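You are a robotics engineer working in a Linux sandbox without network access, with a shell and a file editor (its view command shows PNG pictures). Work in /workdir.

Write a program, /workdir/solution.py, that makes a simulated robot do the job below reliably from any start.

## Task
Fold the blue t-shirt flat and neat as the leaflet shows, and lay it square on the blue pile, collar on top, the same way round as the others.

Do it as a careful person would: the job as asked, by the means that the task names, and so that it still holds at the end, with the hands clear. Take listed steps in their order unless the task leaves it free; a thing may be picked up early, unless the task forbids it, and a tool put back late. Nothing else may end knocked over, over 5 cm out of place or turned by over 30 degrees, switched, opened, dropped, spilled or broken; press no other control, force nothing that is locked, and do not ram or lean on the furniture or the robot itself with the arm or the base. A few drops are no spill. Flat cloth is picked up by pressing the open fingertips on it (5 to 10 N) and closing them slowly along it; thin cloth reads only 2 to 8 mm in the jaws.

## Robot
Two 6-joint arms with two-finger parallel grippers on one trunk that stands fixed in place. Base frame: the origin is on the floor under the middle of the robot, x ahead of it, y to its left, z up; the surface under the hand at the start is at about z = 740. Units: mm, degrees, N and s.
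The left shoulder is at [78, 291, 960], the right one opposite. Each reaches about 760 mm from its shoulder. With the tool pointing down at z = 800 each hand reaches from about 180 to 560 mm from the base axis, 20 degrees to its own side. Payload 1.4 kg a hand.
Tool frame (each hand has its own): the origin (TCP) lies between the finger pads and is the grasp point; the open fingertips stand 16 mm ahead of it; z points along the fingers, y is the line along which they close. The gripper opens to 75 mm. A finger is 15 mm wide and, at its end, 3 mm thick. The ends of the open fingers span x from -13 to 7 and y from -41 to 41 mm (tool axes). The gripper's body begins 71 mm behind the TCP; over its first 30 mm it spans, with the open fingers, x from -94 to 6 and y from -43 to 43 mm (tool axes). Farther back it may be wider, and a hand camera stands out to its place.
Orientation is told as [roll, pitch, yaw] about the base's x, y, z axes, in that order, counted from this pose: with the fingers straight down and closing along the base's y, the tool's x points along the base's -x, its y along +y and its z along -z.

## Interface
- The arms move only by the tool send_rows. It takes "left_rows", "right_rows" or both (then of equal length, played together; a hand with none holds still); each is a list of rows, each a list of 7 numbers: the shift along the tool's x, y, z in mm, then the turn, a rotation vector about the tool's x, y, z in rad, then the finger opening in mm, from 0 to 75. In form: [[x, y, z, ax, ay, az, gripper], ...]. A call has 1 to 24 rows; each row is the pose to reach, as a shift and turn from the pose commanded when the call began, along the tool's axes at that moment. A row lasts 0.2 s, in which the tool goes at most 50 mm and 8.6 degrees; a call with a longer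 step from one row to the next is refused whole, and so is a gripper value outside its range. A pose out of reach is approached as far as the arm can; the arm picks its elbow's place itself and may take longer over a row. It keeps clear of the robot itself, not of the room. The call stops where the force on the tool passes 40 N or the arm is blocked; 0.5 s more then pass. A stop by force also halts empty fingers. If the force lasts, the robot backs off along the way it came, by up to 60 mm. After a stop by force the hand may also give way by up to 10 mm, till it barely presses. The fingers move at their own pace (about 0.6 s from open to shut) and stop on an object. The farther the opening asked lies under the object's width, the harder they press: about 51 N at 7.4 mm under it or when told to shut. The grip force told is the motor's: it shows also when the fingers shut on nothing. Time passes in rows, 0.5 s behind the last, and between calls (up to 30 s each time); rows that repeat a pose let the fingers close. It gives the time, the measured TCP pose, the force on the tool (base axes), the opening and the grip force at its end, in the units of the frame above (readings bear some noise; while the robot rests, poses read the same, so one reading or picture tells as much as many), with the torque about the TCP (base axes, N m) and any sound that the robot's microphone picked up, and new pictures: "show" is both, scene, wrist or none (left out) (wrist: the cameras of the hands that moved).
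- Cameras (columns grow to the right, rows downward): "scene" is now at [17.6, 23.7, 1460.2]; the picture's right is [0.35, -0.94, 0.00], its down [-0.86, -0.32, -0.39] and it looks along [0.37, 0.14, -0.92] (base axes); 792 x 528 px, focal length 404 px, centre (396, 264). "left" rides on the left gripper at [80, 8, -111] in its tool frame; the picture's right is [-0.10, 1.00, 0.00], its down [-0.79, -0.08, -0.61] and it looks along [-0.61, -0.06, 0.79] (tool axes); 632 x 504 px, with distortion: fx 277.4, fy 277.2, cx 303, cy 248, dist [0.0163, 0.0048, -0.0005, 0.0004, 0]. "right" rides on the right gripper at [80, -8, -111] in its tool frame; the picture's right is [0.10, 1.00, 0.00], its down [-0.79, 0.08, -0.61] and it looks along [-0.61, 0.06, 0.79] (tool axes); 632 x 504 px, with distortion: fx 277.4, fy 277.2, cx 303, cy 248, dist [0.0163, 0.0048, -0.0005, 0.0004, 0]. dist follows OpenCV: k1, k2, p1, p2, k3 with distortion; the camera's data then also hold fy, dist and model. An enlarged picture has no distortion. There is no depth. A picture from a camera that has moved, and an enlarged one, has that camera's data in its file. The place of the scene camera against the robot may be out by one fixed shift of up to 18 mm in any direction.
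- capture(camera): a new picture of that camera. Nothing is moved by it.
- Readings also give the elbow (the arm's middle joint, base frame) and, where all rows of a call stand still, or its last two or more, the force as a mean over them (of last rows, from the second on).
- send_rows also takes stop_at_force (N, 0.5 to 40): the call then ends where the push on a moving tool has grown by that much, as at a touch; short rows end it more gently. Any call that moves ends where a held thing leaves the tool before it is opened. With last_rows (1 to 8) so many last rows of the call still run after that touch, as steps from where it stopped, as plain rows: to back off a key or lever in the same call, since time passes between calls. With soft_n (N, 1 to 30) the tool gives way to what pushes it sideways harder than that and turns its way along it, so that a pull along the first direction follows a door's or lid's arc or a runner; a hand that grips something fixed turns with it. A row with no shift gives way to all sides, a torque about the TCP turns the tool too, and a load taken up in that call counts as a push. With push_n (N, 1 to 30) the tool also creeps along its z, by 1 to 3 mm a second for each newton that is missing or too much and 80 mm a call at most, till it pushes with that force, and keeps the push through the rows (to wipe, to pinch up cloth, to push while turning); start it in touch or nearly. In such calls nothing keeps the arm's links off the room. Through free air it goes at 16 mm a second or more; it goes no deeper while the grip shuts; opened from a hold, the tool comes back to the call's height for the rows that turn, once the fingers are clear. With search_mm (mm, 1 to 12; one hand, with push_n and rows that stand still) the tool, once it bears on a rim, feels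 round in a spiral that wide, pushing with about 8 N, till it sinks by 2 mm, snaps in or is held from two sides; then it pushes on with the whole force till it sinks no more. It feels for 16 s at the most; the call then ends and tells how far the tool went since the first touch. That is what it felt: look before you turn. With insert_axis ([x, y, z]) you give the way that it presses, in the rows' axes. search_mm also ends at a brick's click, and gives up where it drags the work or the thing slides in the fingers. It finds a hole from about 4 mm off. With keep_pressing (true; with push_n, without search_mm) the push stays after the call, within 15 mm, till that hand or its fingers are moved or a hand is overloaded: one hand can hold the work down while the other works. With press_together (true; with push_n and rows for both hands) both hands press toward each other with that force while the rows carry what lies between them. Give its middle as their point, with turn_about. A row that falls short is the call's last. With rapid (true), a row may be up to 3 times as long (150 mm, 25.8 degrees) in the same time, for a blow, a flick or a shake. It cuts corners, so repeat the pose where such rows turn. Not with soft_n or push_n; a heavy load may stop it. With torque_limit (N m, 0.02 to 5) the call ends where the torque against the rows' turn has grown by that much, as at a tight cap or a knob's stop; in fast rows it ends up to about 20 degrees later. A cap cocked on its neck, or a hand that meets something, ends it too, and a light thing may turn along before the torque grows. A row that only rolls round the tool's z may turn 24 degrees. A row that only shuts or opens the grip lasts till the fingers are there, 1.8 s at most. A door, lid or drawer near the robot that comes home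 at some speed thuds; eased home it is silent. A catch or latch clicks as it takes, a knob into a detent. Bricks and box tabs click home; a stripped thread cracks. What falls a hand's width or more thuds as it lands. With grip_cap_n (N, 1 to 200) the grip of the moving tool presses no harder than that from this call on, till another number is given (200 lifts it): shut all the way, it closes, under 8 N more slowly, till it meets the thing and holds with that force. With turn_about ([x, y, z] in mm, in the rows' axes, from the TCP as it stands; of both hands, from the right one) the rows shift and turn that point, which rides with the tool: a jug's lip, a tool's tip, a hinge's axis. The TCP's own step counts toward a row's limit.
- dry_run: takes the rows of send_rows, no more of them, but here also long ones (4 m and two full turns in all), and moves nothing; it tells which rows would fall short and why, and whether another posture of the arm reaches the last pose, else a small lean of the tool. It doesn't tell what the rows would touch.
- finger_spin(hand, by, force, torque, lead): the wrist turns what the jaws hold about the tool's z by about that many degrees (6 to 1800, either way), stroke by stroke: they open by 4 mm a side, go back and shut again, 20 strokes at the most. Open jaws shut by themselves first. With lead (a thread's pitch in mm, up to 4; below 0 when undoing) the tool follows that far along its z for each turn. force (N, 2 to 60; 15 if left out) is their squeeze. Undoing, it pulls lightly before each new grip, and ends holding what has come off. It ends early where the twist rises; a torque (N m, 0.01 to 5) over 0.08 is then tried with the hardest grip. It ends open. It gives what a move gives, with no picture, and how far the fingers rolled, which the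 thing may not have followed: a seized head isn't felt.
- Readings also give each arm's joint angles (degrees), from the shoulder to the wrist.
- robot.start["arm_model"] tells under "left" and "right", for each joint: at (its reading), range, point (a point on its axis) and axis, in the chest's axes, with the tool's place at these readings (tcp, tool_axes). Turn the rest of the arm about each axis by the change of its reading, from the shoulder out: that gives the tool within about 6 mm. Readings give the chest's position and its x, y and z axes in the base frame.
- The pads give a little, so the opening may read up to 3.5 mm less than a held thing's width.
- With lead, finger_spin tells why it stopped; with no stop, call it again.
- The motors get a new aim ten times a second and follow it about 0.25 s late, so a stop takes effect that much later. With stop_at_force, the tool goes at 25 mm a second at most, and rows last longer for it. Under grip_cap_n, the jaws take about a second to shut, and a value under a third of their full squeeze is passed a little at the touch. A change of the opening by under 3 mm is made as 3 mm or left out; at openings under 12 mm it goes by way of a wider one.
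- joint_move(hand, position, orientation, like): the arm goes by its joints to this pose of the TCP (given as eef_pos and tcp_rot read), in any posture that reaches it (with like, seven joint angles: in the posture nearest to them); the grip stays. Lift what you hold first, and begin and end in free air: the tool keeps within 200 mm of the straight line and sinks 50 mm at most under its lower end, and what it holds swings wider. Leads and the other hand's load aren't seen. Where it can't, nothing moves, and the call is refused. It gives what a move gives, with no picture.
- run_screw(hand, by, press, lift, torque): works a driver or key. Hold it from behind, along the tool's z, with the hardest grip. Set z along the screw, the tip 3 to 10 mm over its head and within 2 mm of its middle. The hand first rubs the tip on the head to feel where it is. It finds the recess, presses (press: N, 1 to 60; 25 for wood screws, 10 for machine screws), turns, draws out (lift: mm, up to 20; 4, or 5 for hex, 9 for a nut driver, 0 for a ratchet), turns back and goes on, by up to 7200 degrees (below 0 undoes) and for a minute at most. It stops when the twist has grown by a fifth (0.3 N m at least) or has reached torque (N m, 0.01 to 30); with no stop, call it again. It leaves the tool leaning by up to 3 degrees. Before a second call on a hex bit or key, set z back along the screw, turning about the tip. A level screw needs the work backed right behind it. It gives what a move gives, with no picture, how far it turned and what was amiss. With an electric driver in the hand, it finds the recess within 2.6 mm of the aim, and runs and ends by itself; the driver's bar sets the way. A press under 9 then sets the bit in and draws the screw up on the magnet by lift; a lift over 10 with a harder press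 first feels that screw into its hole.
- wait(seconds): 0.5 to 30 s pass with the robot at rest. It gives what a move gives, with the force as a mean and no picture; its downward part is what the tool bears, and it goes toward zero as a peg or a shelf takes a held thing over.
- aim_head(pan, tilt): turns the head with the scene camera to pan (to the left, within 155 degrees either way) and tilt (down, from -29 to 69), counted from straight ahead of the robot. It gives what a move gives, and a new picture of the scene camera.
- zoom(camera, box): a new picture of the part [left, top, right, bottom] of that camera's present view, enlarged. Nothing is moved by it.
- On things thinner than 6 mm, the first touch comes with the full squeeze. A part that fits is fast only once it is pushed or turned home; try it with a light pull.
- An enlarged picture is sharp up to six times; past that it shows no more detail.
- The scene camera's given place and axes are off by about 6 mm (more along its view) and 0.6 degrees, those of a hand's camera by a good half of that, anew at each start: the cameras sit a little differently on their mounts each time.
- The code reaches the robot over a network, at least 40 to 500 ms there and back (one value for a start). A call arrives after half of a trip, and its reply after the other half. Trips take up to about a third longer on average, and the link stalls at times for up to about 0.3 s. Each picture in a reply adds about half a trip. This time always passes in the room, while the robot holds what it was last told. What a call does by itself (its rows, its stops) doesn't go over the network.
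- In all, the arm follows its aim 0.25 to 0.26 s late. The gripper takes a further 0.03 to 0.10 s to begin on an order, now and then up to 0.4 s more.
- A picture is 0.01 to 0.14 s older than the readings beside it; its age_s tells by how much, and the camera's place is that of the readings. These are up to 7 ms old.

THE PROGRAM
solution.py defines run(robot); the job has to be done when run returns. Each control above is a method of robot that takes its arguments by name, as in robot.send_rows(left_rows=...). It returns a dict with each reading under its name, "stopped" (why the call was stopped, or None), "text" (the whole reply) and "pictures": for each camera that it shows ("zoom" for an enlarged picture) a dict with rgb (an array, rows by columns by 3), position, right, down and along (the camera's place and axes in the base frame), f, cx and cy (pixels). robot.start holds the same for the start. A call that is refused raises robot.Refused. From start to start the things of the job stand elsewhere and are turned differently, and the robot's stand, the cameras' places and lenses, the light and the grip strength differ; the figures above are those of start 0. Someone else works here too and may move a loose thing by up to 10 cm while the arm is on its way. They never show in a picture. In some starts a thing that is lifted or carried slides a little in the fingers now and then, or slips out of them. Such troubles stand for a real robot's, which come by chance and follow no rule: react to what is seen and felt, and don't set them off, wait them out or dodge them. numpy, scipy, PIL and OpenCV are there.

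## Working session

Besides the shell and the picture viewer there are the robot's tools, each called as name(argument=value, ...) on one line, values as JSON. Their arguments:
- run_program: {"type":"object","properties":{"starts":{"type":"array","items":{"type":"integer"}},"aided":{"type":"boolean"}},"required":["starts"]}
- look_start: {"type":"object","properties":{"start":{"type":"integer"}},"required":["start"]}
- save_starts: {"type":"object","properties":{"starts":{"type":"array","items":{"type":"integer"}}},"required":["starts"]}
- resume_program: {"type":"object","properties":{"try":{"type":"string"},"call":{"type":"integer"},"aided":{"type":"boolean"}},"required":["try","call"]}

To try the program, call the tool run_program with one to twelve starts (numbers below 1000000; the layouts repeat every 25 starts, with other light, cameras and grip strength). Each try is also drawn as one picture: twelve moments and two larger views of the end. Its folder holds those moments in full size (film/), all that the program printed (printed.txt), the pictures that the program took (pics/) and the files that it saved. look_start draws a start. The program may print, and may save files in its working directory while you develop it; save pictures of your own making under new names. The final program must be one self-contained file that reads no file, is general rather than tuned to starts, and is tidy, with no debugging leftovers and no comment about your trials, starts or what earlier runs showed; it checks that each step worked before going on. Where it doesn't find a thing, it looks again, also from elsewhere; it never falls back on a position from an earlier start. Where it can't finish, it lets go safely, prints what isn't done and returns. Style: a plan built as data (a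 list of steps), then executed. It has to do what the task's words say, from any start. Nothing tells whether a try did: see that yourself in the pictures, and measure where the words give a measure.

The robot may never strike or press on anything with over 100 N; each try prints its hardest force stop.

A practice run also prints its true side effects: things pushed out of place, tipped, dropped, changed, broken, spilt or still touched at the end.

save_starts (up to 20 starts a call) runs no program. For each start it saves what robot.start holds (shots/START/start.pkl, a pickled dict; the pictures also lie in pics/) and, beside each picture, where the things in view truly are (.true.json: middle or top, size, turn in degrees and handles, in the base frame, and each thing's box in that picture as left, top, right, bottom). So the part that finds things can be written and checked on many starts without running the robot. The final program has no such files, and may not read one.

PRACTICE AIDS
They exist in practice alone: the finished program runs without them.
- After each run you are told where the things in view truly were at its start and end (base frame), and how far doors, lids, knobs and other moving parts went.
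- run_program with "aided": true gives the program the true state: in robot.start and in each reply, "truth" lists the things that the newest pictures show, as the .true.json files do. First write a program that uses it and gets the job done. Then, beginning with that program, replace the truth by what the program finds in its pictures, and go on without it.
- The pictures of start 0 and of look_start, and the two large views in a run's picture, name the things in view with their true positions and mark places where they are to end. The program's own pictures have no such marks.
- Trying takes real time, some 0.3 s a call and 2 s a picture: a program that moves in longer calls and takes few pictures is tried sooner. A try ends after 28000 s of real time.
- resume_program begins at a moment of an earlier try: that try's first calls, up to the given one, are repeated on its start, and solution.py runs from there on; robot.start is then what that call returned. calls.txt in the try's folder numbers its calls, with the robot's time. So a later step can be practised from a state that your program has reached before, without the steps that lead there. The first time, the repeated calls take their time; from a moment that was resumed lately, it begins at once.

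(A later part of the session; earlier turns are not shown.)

```bash
cd /workdir/src; cat c_job.py
```

```text
# ---------------------------------------------------------------- the job

PARK = {h: (vec(130, 520 * SIDE[h], 965), ori(60 * SIDE[h])) for h in HANDS}
HEAD_POSES = [(12, 64), (25, 58), (0, 58)]
WORK_AREA = Spot((465, 100), 0).corners(295, 500)
HITCH = 133.0                       # from the towing fingers to the point that the packet swings about

# A pinch: where the inner finger stands, the way from the outer finger to it, the opening, the tool's axes.
Grip = namedtuple("Grip", "point inward opening axes")


def curve(pivot, radius, by):
    """Spots of a towed packet's pivot along a bend; the packet goes against its u."""
    count, spots = int(abs(by) / 6) + 1, [pivot]
    for _ in range(count):
        half = spots[-1].moved(0, 0, by / count / 2)
        spots.append(half.moved(-radius * np.radians(abs(by)) / count, 0, by / count / 2))
    return spots[1:]


class Job:
    def __init__(self, robot):
        self.arms, self.eyes = Arms(robot), Eyes(robot)
        self.shirt = self.pile = self.packet = None     # at the hem's middle, the pile's and the fold's
        self.first_side = self.near_edge = self.print_to_middle = None

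    # ------------------------------------------------------------ finding things

    def survey(self):
        self.arms.travel(PARK)
        for pose in HEAD_POSES:
            self.eyes.aim(*pose)
            self.picture = self.eyes.zoom(WORK_AREA)
            if self.locate():
                return
        raise Failed("the shirt and the pile were not both found")

    def locate(self):
        cam = self.eyes.corrected(self.picture)
        mark, score = View(cam, PILE[2]).find_print()
        log("pile", mark, score)  # DEV
        if score < 0.5:
            return False
        self.set_pile(mark)
        view = View(cam, 2).without(self.pile)
        piece = view.piece()
        self.shirt, score = view.match_outline(OUTLINE, Spot((piece.min(0) + piece.max(0)) / 2, 0).moved(-NECK / 2))
        log("shirt", self.shirt, score)  # DEV
        return score > 0.4

    def set_pile(self, mark):
        self.pile = mark.moved(PRINT_TO_PILE)
        self.arms.obstacles["pile"] = (self.pile.point, turn(UP, self.pile.angle), np.array(PILE))

    def calibrate(self):
        """Set the camera's height by the shirt's size, and its place by the fingertips held over the shirt."""
        view = View(self.eyes.corrected(self.picture), 2)
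        scale = max(np.arange(0.955, 1.046, 0.005), key=lambda s: view.match_outline(OUTLINE * s, self.shirt, 8, 1)[1])
        self.eyes.error[2] = (view.cam["position"][2] - view.z) * (1 - 1 / scale)
        for ahead in (450, 480, 420):
            tips = {h: self.shirt.at(ahead - self.shirt.point[0], 70 * SIDE[h]) for h in HANDS}
            tips = {h: p + (view.cam["position"] - p) * 0.105 for h, p in tips.items()}
            self.arms.travel({h: (tips[h], ori(-90 * SIDE[h], 35)) for h in HANDS}, dict.fromkeys(HANDS, 0))
            errors = [e for h in HANDS if (e := self.eyes.fingertip_error(*self.arms.measured(h))) is not None]
            log("scale", scale, "tips", errors)  # DEV
            if len(errors) == 2 and np.linalg.norm(errors[0] - errors[1]) < 14:
                break
        else:
            raise Failed("the fingertips were not seen clearly")
        self.eyes.error += np.mean(errors, 0)
        if not self.locate():
            raise Failed("the shirt and the pile were not both found")
        self.near_edge = self.shirt.point[0]
        self.first_side = -1 if self.shirt.point[1] > 0 else 1
        frame = turn(vec(0, 1, 0), 30)      # the leaflet leans back behind the shirt's left shoulder
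        self.arms.obstacles["leaflet"] = (self.shirt.at(NECK, 435) + frame @ vec(50, 0, 150), frame, vec(50, 300, 160))

    def look(self, spot, half_length, half_width, height):
        """Take the arms out of the way and look at the cloth about this spot."""
        self.arms.travel(PARK)
        return self.eyes.view(spot.corners(half_length, half_width), height).without(self.pile)

    # ------------------------------------------------------------ taking and leaving cloth

    def grip_at(self, hand, point, inward, opening, spread, other=None):
        """The roomiest pinch that closes within the spread of the inward heading."""
        off, flip, tilt = grid(np.arange(-spread, spread + 1, 5.0), [-90, 90], np.arange(-15, 38, 5.0))
        axes, ways = ori(inward + off + flip, tilt), np.array([heading(inward + a) for a in off])
        middle = point - ways * opening / 2
        tips = np.stack([middle - 4 * UP, point - 4 * UP + 0 * ways, middle + 50 * UP], 1)
        balls = other and posture(OTHER[hand], other.point, other.axes)[2]
        i, room = self.arms.choose(hand, tips, np.repeat(axes[:, None], 3, 1), abs(off) + 0.3 * abs(tilt), balls)
        log("grip", hand, point, "off", off[i], "yaw", inward + off[i] + flip[i], "tilt", tilt[i], "room", round(room))  # DEV
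        return Grip(point, ways[i], opening, axes[i])

    def pinch(self, grips, force=4.5):
        """Press the open fingertips on the cloth and draw the outer ones in. True if all hands hold it."""
        arms = self.arms
        middle = {h: g.point - g.inward * g.opening / 2 for h, g in grips.items()}
        arms.travel({h: (middle[h] + 55 * UP, g.axes) for h, g in grips.items()}, {h: g.opening for h, g in grips.items()})
        hands = list(grips)
        for attempt in range(3):
            arms.move({h: [(middle[h] + 11 * UP, None, grips[h].opening)] for h in hands})
            arms.press(hands, force + 2.5 * attempt)
            shares = np.minimum(np.arange(1, 10) / 7, 1)
            arms.move({h: [(arms.aim[h][0] + grips[h].inward * grips[h].opening / 2 * s, None, grips[h].opening * (1 - s))
                           for s in shares] for h in hands})
            hands = [h for h in hands if not arms.holds(h)]
            if not hands:
                return True
            log("MISSED", hands)  # DEV
            arms.shift(dict.fromkeys(hands, 25 * UP))
            middle = {h: middle[h] + 6 * grips[h].inward for h in hands}
        return False

    def play(self, poses, **options):
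        self.arms.move(poses, **options)
        if not all(map(self.arms.holds, poses)):
            raise Failed("the cloth slipped out of the fingers")

    def carry(self, tips, **options):
        """Carry the pinched cloth along {hand: tips}."""
        self.play(self.arms.course(tips, {h: self.arms.aim[h][1] for h in tips}), **options)

    def lay(self, tips, sweeps, opening, wanted=None):
        """Carry the cloth along {hand: tips}, open, stroke the pinched part flat and lift the hands off."""
        count = len(next(iter(tips.values())))
        poses = self.arms.course({h: np.r_[tips[h], [tips[h][-1] + sweeps[h]]] for h in tips},
                                 wanted or {h: self.arms.aim[h][1] for h in tips},
                                 np.minimum(np.arange(1, count + 2) / count, 1))
        self.play({h: poses[h][:-1] for h in poses})
        self.arms.move({h: [(None, None, opening)] * 2 + poses[h][-1:] for h in poses}, step=12)
        self.arms.lift(list(tips))

    # ------------------------------------------------------------ the leaflet's steps

    def fold_side(self, order):
        """One hand takes the sleeve and the other the side by the hem; both lay them over the back."""
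        side, shirt = self.first_side * order, self.shirt
        far, near = HANDS[::side]
        inward, outward = shirt.angle - 90 * side, shirt.v * side
        low = max(35, 228 - shirt.at(0, 132 * side)[0])
        grips = {far: self.grip_at(far, shirt.at(333, 228 * side), inward, 30, 45)}
        grips[near] = self.grip_at(near, shirt.at(low, 132 * side), inward, 38, 20, grips[far])
        grips[far] = self.grip_at(far, grips[far].point, inward, 30, 45, grips[near])
        if not self.pinch(grips):
            raise Failed("the side could not be pinched")
        # The first side also draws the shirt toward the middle, where both hands reach the second.
        pull = max(-side * shirt.point[1] - np.interp(shirt.point[0], (200, 295), (28, 0)), 0) * (order > 0)
        t = np.linspace(0, np.pi, 17)[1:]
        tips = {}
        for h, crease, clear in ((far, P("WF", 103), 55 if side > 0 else 15), (near, P("WN", 90), 10)):
            u, v = shirt.local(grips[h].point)
            radius = abs(v) - crease
            height = np.maximum(0.6 * radius * np.sin(t) + 4 + 10 * t / np.pi, clear * (t < 1.5) * (pull > 8))
            tips[h] = shirt.at(u, side * (pull + crease + radius * np.cos(t)), height)
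        if pull > 8:
            self.carry({h: np.linspace(grips[h].point + 10 * UP, tips[h][0], 6) for h in tips}, step=12)
        self.lay(tips, {far: -outward * P("SWF", 30), near: -outward * P("SWN", 20)}, 24)
        self.shirt = shirt.moved(0, side * (pull + 8))

    def check_first_side(self):
        view = self.look(self.shirt.moved(NECK / 2), 260, 300, 3)
        rest = OUTLINE[OUTLINE[:, 1] * self.first_side < 70]
        self.shirt, score = view.match_outline(rest, self.shirt)
        edge = view.reach(self.shirt.at(np.linspace(50, 410, 10)), self.shirt.v * self.first_side)
        log("half", self.shirt, score, edge)  # DEV
        if score < 0.4 or edge.max() > 125:
            raise Failed("the first side does not lie folded in")

    def check_strip(self):
        view = self.look(self.shirt.moved(NECK / 2), 260, 200, 6)
        strip, widths = view.band(self.shirt, np.linspace(50, 400, 15))
        neck = np.median(view.reach(strip.at(350, np.linspace(-20, 20, 5)), strip.u)) + 350
        hem = -np.median(view.reach(strip.at(100, np.linspace(-60, 60, 7)), -strip.u)) + 100
        self.shirt = strip.moved(hem if strip.at(hem)[0] > view.hidden_to else neck - NECK)
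        log("strip", self.shirt, "length", neck - hem, widths)  # DEV
        if widths.max() > 230:
            raise Failed("the sides do not lie folded in")

    def draw_clear(self):
        """Slide the strip away by its neck, till there is room for the hands at the hem."""
        short = 222 - self.shirt.at(0, vec(-62, 62))[:, 0].min()
        if short < 4:
            return
        start, best = self.shirt.at(NECK - 26), None
        for h in HANDS:
            way = start - arm_base(h)
            tilt, spin = grid(np.arange(0, 61, 5.0), np.arange(-90, 91, 15.0))
            axes = ori(np.degrees(np.arctan2(way[1], way[0])), tilt, spin)
            tips = self.shirt.at(*grid(NECK - 26 + vec(0, short), [0], [0, 50]))
            i, room = self.arms.choose(h, tips, np.repeat(axes[:, None], 4, 1), 0.3 * tilt + 0.05 * abs(spin))
            best = max(filter(None, [best, (min(room, 15) - tilt[i] / 10, h, axes[i])]), key=lambda b: b[0])
        log("drag", best[:2], short)  # DEV
        _, hand, axes = best
        self.arms.travel({hand: (start + 50 * UP, axes)}, {hand: 0})
        self.arms.move({hand: [(start + 11 * UP, None, None)]})
        self.arms.press([hand], 4)
        self.arms.shift({hand: short * self.shirt.u}, step=8)
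        self.arms.lift([hand])
        self.shirt = self.shirt.moved(short)
        self.check_strip()

    def facing(self, spot, pitch=0.0):
        """Axes for two hands that face each other across the spot and close along its u."""
        return {h: turn(spot.v, pitch) @ ori(spot.angle - 90 * SIDE[h], 30) for h in HANDS}

    def fold_hem(self):
        """Both hands raise the hem, draw the strip in, and lay the hem on the collar."""
        shirt, apart, axes = self.shirt, P("HV", 58), self.facing(self.shirt)
        if not self.pinch({h: Grip(shirt.at(32, apart * SIDE[h]), shirt.u, 36, axes[h]) for h in HANDS}):
            raise Failed("the hem could not be pinched")
        top = Spot((230, np.clip(shirt.point[1], -40, 40)), shirt.angle)
        self.carry({h: np.linspace(self.arms.aim[h][0], top.at(0, apart * SIDE[h], 190), 9)[1:] for h in HANDS}, step=20)
        view = self.eyes.view(top.moved(280).corners(110, 140), 3)
        neck = 240 + np.median(view.reach(top.at(240, np.linspace(-20, 20, 5)), top.u))
        log("neck", neck)  # DEV
        if not 255 < neck < 360:
            raise Failed("the collar is not where the raised hem should have drawn it")
        t = np.linspace(0, np.pi / 2, 13)[1:]
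        self.lay({h: top.at((neck - P("HS", 54)) * np.sin(t), apart * SIDE[h], 30 + 160 * np.cos(t)) for h in HANDS},
                 dict.fromkeys(HANDS, 25 * top.u), 24, self.facing(top, 15))
        self.packet = top.moved(neck - 210)

    def check_packet(self):
        view = self.look(self.packet.moved(110), 190, 190, 10)
        packet, widths = view.band(self.packet, np.linspace(35, 175, 11))
        across = packet.at(100, np.linspace(-65, 65, 9))
        back, ahead = np.median(view.reach(across, -packet.u)), np.median(view.reach(across, packet.u))
        self.packet = packet.moved(100 - back)
        log("packet", self.packet, "length", back + ahead, widths)  # DEV
        if widths.max() > 235 or not 170 < back + ahead < 270:
            raise Failed("the shirt is not folded to the size of the pile")

    def turn_over(self):
        """Both hands lift the packet by its fold and lay it down away from the robot, face up."""
        packet, opening, apart, axes = self.packet, P("FO", 44), P("FV", 60), self.facing(self.packet, -P("FS", 8))
        if not self.pinch({h: Grip(packet.at(opening - 8, apart * SIDE[h]), packet.u, opening, axes[h]) for h in HANDS}):
            raise Failed("the fold could not be pinched")
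        ahead = np.clip(self.pile.at(48)[0] + 50, max(430, self.near_edge + 185), 490)
        end = Spot((ahead, np.clip(self.pile.point[1] - 400, -70, 30)), packet.angle)
        held = {h: self.arms.aim[h][0] for h in HANDS}
        self.carry({h: np.array([held[h] + 20 * packet.u + 80 * UP, held[h] + 205 * UP, end.at(-215, apart * SIDE[h], 205)])
                    for h in HANDS}, step=25, hold=1)
        t = np.linspace(0, 1, 13)
        along, height = 100 * (np.sin(t * np.pi / 2) + t - 2), 22 + 72 * (np.cos(t * np.pi / 2) + 1 - t)
        self.lay({h: end.at(along, apart * SIDE[h], height) for h in HANDS}, dict.fromkeys(HANDS, 25 * end.u), 30,
                 self.facing(end))
        self.packet = end.moved(45, 0, 180)

    def check_face_up(self):
        self.check_packet()
        view = self.eyes.view(self.packet.moved(110).corners(150, 150), 16)
        mark, score = view.match_print(self.packet.moved(95), 50, 20)
        log("print", mark, score, self.packet.local(mark.point))  # DEV
        if score < 0.45:
            raise Failed("the shirt does not lie face up")
        ahead = view.reach(self.packet.at(100, np.linspace(-70, 70, 15)), self.packet.u).max()
        middle = self.packet.moved((100 + ahead) / 2)
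        self.print_to_middle = (*mark.local(middle.point), middle.angle - mark.angle)
        log("to middle", self.print_to_middle, "length", 100 + ahead)  # DEV
        self.find_pile()

    def find_pile(self):
        mark, score = self.eyes.view(self.pile.corners(230, 230), PILE[2]).match_print(self.pile.moved(-PRINT_TO_PILE), 120, 40)
        log("pile", mark.moved(PRINT_TO_PILE), score)  # DEV
        if score < 0.5:
            raise Failed("the pile is not in sight")
        self.set_pile(mark)

    # ------------------------------------------------------------ onto the pile

    def route(self, pivot, goal, radius):
        """A bend and a straight run that bring the pivot to the goal's place."""
        def miss(by):
            return abs(curve(pivot, radius, by)[-1].local(goal.point)[1])
        way = pivot.point - goal.point
        direct = wrap(np.degrees(np.arctan2(way[1], way[0])) - pivot.angle)
        bend = curve(pivot, radius, min(direct + np.arange(-10, 45, 0.5) * np.sign(direct), key=miss))
        length = bend[-1].local(goal.point)[0]
        return bend, [bend[-1].moved(u) for u in np.linspace(0, length, int(abs(length) / 15) + 2)[1:]]

    def pull(self, pivots, height=None):
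        """Lead the fold so that the packet's pivot follows these spots; the hand rises ahead of the pile."""
        tips = np.array([p.at(-HITCH) for p in pivots])
        if height is None:
            height = np.interp(self.pile.local(tips)[1], (-200, -135, 60, 130), (25, 85, 85, 60))
        tips[:, 2] += height
        upright = ori([p.angle + 90 for p in pivots])
        # The tool leans outward where the arm is stretched; of the leans that fit, the least is taken.
        ways = (tips - arm_base("left")) * (1, 1, 0)
        reach = np.linalg.norm(ways, axis=1)
        leans = np.array([[turn(np.cross(w / r, UP), np.clip((r - start) / 4, 0, 45)) for w, r in zip(ways, reach)]
                          for start in range(560, 380, -20)])
        i, room = self.arms.choose("left", tips, leans @ upright, 2.0 * np.arange(len(leans)))
        log("pull", pivots[-1], "lean", i, "room", round(room))  # DEV
        self.play({"left": [(tip, axes, None) for tip, axes in zip(tips, leans[i] @ upright)]}, step=16)

    def see_pivot(self, expected, height):
        """Where the pivot lies, going by the print."""
        guess = expected.moved(-self.middle_to_pivot - self.print_to_middle[0])
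        mark, score = self.eyes.view(guess.corners(150, 150), height).match_print(guess, 25, 20)
        seen = mark.moved(*self.print_to_middle).moved(self.middle_to_pivot)
        log("pivot", seen, "expected", expected, "score", round(score, 2), "hand", np.array(seen.local(self.arms.aim["left"][0])))  # DEV
        return seen if score > 0.4 else expected

    def tow(self):
        """The left hand pinches the fold's middle and tows the packet round, up and onto the pile."""
        packet, pile, depth = self.packet, self.pile, 30.0
        way = packet.point - arm_base("left")
        lean = turn(np.cross(way * (1, 1, 0), UP) / np.hypot(*way[:2]), np.clip((np.hypot(*way[:2]) - 490) / 4, 0, 30))
        if not self.pinch({"left": Grip(packet.at(depth), packet.u, depth + 6, lean @ ori(packet.angle + 90))}, 5.5):
            raise Failed("the fold could not be pinched")
        self.middle_to_pivot = depth + HITCH - 112
        pivot, goal = packet.moved(depth + HITCH), pile.moved(self.middle_to_pivot)
        self.pull([pivot])
        radius = np.clip(goal.point[0] - pivot.point[0] + 30, 30, 100)
        bend, run = self.route(pivot, goal.moved(10), radius)
        self.pull(bend)
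        pivot = self.see_pivot(bend[-1], 20)
        bend, run = self.route(pivot, goal.moved(10), 100)
        self.pull(bend + run[:-2])
        pivot = self.see_pivot((bend + run[:-2])[-1], 62)
        for stop in (90, 65, 40, 15, 0):
            left_to_turn = wrap(pile.angle - pivot.angle)
            if stop and left_to_turn < stop + 12:
                continue
            step = np.clip(-goal.local(pivot.point)[1] / max(np.sin(np.radians(left_to_turn)), 0.5), -5, 60)
            path = [pivot.moved(-step)] + curve(pivot.moved(-step), 0, left_to_turn - stop)
            self.pull(path, np.interp([wrap(pile.angle - p.angle) for p in path], (0, 90), (60, 66)))
            pivot = self.see_pivot(path[-1], 62)
        end = path[-1].moved(-max(goal.local(pivot.point)[0], 0))
        self.pull([end], 56)
        self.lay({"left": self.arms.aim["left"][0][None]}, {"left": -30 * pile.u}, 26)

    def check_pile(self):
        self.arms.travel(PARK)
        view = self.eyes.view(self.pile.corners(170, 170), 62)
        mark, score = view.match_print(self.pile, 70, 40)
        middle = mark.moved(*self.print_to_middle)
        log("end", np.array(self.pile.local(middle.point)), wrap(middle.angle - self.pile.angle), score)  # DEV


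PLAN = [
    ("find the shirt and the pile", Job.survey),
    ("set the camera by the fingertips", Job.calibrate),
    ("fold the first side and sleeve in", Job.fold_side, 1),
    ("check the first side", Job.check_first_side),
    ("fold the second side and sleeve in", Job.fold_side, -1),
    ("check both sides", Job.check_strip),
    ("make room at the hem", Job.draw_clear),
    ("fold the hem to the collar", Job.fold_hem),
    ("check the packet's size", Job.check_packet),
    ("turn the packet over", Job.turn_over),
    ("check that it lies face up", Job.check_face_up),
    ("lay it on the pile", Job.tow),
    ("check the pile", Job.check_pile),
]


def run(robot):
    job = Job(robot)
    first = dev_begin(job, robot)  # DEV
    for done, (name, step, *arguments) in enumerate(PLAN):
        if dev_step(job, done, first, name): continue  # DEV
        try:
            step(job, *arguments)
        except (Failed, robot.Refused) as trouble:
            log("FAILED", name, trouble)  # DEV
            print(f"Stopped, as {trouble}. Not done: " + "; ".join(s[0] for s in PLAN[done:]))
            return
    print("The shirt is folded and lies on the pile.")
```

```bash
cd /workdir/src; cat dev_head.py mk.py sheet.py pin.py fake.py
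```

```text
import warnings; warnings.filterwarnings('ignore')
import numpy as _np, pickle as _pk, base64 as _b64
_np.set_printoptions(precision=1,suppress=True,linewidth=250,legacy='1.25')
_LOG=open('log.txt','w')
def log(*a): print(*[round(float(x),2) if isinstance(x,(float,_np.floating)) else x for x in a],file=_LOG,flush=True)
_D={'calls':0,'par':{},'truth':None}
def P(name,default): return _D['par'].get(name,default)
def trace(s,hs):
    L=s.last
    for h in hs:
        m,R=s.measured(h); e=Rotation.from_matrix(R@DOWN).as_euler('ZYX',degrees=True)*[1,-1,1]
        log(f"  t={L['clock']} {h[0]} aim {s.aim[h][0]} err {m-s.aim[h][0]} ori {e.round()} F {L[h+'_force']} gap {L[h+'_finger_gap']}")
    for l in L['text'].split('\n'):
        k=l.split(':')[0]
        if l and not any(k.endswith(x) for x in('clock','mean force','stops so far','eef_pos','tcp_rot','_force','torque','finger_gap','joint angles','elbow','chest position','chest axes','tilt',"z of")): log('>',l)
class _Spy:
    def __init__(s,r): s.r=r; s.start=r.start; s.Refused=r.Refused
    def __getattr__(s,n):
        def f(**k):
            out=getattr(s.r,n)(**k); _D['calls']+=1
            if n=='zoom':
                log('zoom call',_D['calls'],_D.get('name'))
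                for t in out.get('truth',[]):
                    if t['name']=='blue t-shirt': log('  TRUTH c',t['centre'],'own',t['own_corners'],'top',t['top_z'],'neck',t['neck'],'corners',t['corners'])
                    elif t['name']=='folded blue t-shirt' and t['centre'][2]>762: log('  TRUTH pile',t['centre'],t['yaw']+90,t['tilt'])
            return out
        return f
def dev_begin(job,robot):
    job.arms.robot=job.eyes.robot=_Spy(robot)
    key=min(STATES,key=lambda k:abs(k-robot.start['clock']),default=None)
    if key is not None and robot.start['clock']>1:
        st=_pk.loads(_b64.b64decode(STATES[key])); _D['calls']=st['calls']
        for k,v in st['job'].items(): setattr(job,k,Spot(*v[1:]) if isinstance(v,tuple) and v[0]=='S' else v)
        job.eyes.error=st['error']; job.arms.obstacles=st['obstacles']; job.arms.gap=st['gap']; job.eyes.whole={**st['whole'],'rgb':_np.zeros((528,792,3))}; job.arms.aim=st['aim']
        _D['layout']=st['layout']; return st['step']
    return 0
def dev_step(job,i,first,name):
    if i<first or i>STOP: return True
    if i==2: _D['layout']=int(_np.argmin([_np.abs(_np.r_[job.shirt.point[:2],job.pile.point[:2],job.pile.angle*2]-_np.array(l)*[1,1,1,1,2]).sum() for l in LAYOUTS]))
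    _D['par']={**COMMON,**VARIANTS.get(_D.get('layout'),{})}; _D['name']=name
    L=job.arms.last
    st=dict(step=i,calls=_D['calls'],job={k:('S',v.point,v.angle) if isinstance(v,Spot) else v for k,v in vars(job).items() if k not in('arms','eyes','picture')},error=job.eyes.error,obstacles=job.arms.obstacles,gap=job.arms.gap,aim=job.arms.aim,layout=_D.get('layout'),whole={k:v for k,v in job.eyes.whole.items() if k!='rgb'})
    log('STEP',i,name,'call',_D['calls'],'t',L['clock'],*(('layout',_D['layout'],_D['par'],'error',job.eyes.error) if i==max(first,2) else ()))
    with open('states.txt','a') as f: print(i,_D['calls'],_b64.b64encode(_pk.dumps(st)).decode(),file=f)
    return False
LAYOUTS=[(253,33,532,446,1),(197,0,331,366,20),(174,13,356,450,-21),(197,0,373,442,-25),(216,-137,464,295,-27),(219,-78,427,356,-16),(177,-23,387,432,10),(170,61,353,452,1),(297,50,540,450,15),(177,-25,427,434,23),(200,-157,385,347,-13),(197,0,345,402,12),(297,100,468,488,30),(176,24,374,436,-11),(297,100,423,475,0),(225,-54,470,322,16),(197,0,400,425,-18),(266,63,397,413,-6),(200,46,376,472,-17),(178,-51,327,365,-23),(180,-54,367,316,12),(197,0,407,397,-10),(247,50,467,448,24),(172,48,348,474,10),(222,120,407,493,19)]
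"""mk.py [final] | [STOP=n] [COMMON={..}] [VARIANTS={..}] [R=run_dir:step,...]"""
import sys,re,os
os.chdir('/workdir/src')
body=''.join(open(f).read() for f in('a_core.py','b_see.py','c_job.py'))
if sys.argv[1:2]==['final']:
    body=''.join(l for l in body.splitlines(True) if '# DEV' not in l)
    assert not re.search(r'\bP\("',body)
    body=re.sub(r'\n{4,}','\n\n\n',body)
    open(sys.argv[2] if len(sys.argv)>2 else '../solution.py','w').write(body); sys.exit()
o=dict(STOP='99',COMMON='{}',VARIANTS='{}',R=''); o.update(a.split('=',1) for a in sys.argv[1:])
S={}
for r in filter(None,o['R'].split(',')):
    d,step=r.split(':'); d='/workdir/runs/'+d
    i,call,blob=[l.split() for l in open(d+'/states.txt') if l.split()[0]==step][0]
    t=[float(l.split()[1]) for l in open(d+'/calls.txt') if l.split()[0]==call][0]; S[t]=blob; print('resume',d,'call',call,'t',t)
open('../solution.py','w').write(open('dev_head.py').read()+f"STOP={o['STOP']}\nCOMMON={o['COMMON']}\nVARIANTS={o['VARIANTS']}\nSTATES={S}\n"+body)
"""sheet.py RUN steps(comma; step index[:nth zoom]) x0 x1 y0 y1 scale cols z [starts]  -- top views of the zooms taken in those steps"""
import sys,glob,re,cv2,numpy as np
sys.path.insert(0,'/workdir/dev'); from rect import load,top
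def zooms(d):
    out={}; step=None; fs=sorted(glob.glob(d+'/pics/*zoom.png')); i=0; err=np.zeros(3)
    for l in open(d+'/log.txt'):
        if l.startswith('STEP'):
            step=int(l.split()[1])
            if 'error [' in l: err=np.array(l.split('error [')[1].split(']')[0].split(),float)
        if l.startswith('zoom call'):
            if i<len(fs): out.setdefault(step,[]).append(fs[i])
            i+=1
    return out,err
def dirs(runs,starts=None):
    ds=[d for r in runs.split(',') for d in sorted(glob.glob(f'/workdir/runs/{r}_*'),key=lambda d:int(d.split('start')[1]))]
    return [d for d in ds if not starts or d.split('start')[1] in starts.split(',')]
if __name__=='__main__':
    x0,x1,y0,y1=map(int,sys.argv[3:7]); s=float(sys.argv[7]); cols=int(sys.argv[8]); z=float(sys.argv[9]); ims=[]
    for d in dirs(sys.argv[1],sys.argv[10] if len(sys.argv)>10 else None):
        Z,err=zooms(d)
        for st in sys.argv[2].split(','):
            k,n=(list(map(int,st.split(':')))+[0])[:2]
            try: c=load(Z[k][n])
            except (KeyError,IndexError): continue
            c['position']=c['position']-err; im=top(c,z,x0,x1,y0,y1,s); im=(255*(im/255.)**.8).astype(np.uint8)
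            cv2.putText(im,d.split('/')[-1].replace('_start','/')+':'+st,(30,30),0,.5,(255,255,0),2); ims.append(im)
    while len(ims)%cols: ims.append(ims[0]*0)
    cv2.imwrite('/workdir/pics/m.png',np.vstack([np.hstack(ims[i:i+cols]) for i in range(0,len(ims),cols)])[:,:,::-1])
import sys,re
from sheet import *
# pin.py RUN steps : one line per pinch
for d in dirs(sys.argv[1],sys.argv[3] if len(sys.argv)>3 else None):
    step=None; prev={}
    for l in open(d+'/log.txt'):
        if l.startswith('STEP'): step=l.split()[1]
        m=re.match(r'  t=(\S+) (\w) aim \[(.*?)\] err \[(.*?)\] ori \[(.*?)\] F \[(.*?)\] gap (\S+)',l)
        if m:
            h=m[2]; r=dict(aim=np.array(m[3].split(),float),err=np.array(m[4].split(),float),ori=m[5].replace('.','').split(),F=np.array(m[6].split(','),float),gap=float(m[7]))
            p=prev.get(h)
            if p and p['gap']>20 and r['gap']<9 and r['aim'][2]<775 and step in sys.argv[2].split(','):
                print(d.split('start')[1].rjust(3),step,h,'xy',p['aim'][:2].round(),'z',p['aim'][2].round(),'meas',(p['aim'][2]+p['err'][2]).round(1),'F',p['F'][2],'ori',*p['ori'],'-> F',r['F'][2],'err',r['err'].round(),'gap',r['gap'])
            prev[h]=r
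import sys,os,time,pickle,numpy as np
sys.path.insert(0,'/workdir/dev'); import importlib.util
sp=importlib.util.spec_from_file_location('f0','/workdir/dev/fake.py'); f0=importlib.util.module_from_spec(sp); sp.loader.exec_module(f0)
os.makedirs('/tmp/fk',exist_ok=True)
ANG=[5.4,-0.1,0.2,-0.1,-0.7,2.2,-0.9,-1.1,0.1,-0.1,3.6,-0.1,-0.1,-0.3,-0.1,-1.4,0.1,-2.2,1.5,-0.9,-0.5,0.1,0.1,1.4,-1.9]
def one(k):
    os.makedirs(f'/tmp/fk/{k}',exist_ok=True); os.chdir(f'/tmp/fk/{k}')
    G={}; exec(compile(open('/workdir/solution.py').read(),'solution.py','exec'),G)
    J,Spot,Eyes=G['Job'],G['Spot'],G['Eyes']; l=G['LAYOUTS'][k]; PARK=G['PARK']
    class V:
        cam={'position':np.array([20,20,1460.])}; z=742
        def __init__(s,*a): pass
        def match_outline(s,o,g,*a): return g,1
        def reach(s,st,d): return np.full(len(st),63.)
        def without(s,p): return s
    def locate(s):
        s.shirt=Spot(l[:2],ANG[k]); s.set_pile(Spot(l[2:4],l[4]).moved(-48)); return True
    J.locate=locate; G['View']=V; Eyes.zoom=lambda s,p:s.whole; Eyes.view=lambda s,*a:V(); Eyes.fingertip_error=lambda s,*a:np.zeros(3)
    J.check_first_side=J.check_strip=J.check_packet=J.check_pile=lambda s:s.arms.travel(PARK)
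    def cfu(s): s.arms.travel(PARK); s.print_to_middle=(15,0,0); s.packet=s.packet.moved(-8)
    J.check_face_up=cfu; J.see_pivot=lambda s,e,h:e
    G['PLAN'][:]=[(n,getattr(J,f.__name__),*a) for n,f,*a in G['PLAN']]
    f=f0.Fake(k,G); t=time.time(); G['run'](f)
    rooms={}; step=None
    for ln in open('log.txt'):
        if ln.startswith('STEP'): step=ln.split()[1]
        if ' room ' in ln and not ln.startswith('STEP'):
            r=float(ln.split()[-1])
            if r<0: rooms[step+ln.split()[0]]=min(rooms.get(step+ln.split()[0],0),r)
        if ln.startswith('travel lack') and float(ln.split()[2])>0: rooms[step+'travel']=-float(ln.split()[2])
    return f'{k} t {round(f.t)} cpu {round(time.time()-t)} {f.bad} {rooms}'
if __name__=='__main__':
    from multiprocessing import Pool
    with Pool(2) as p:
        for r in p.imap(one,[int(a) for a in sys.argv[1:]] or range(25)): print(r,flush=True)
```

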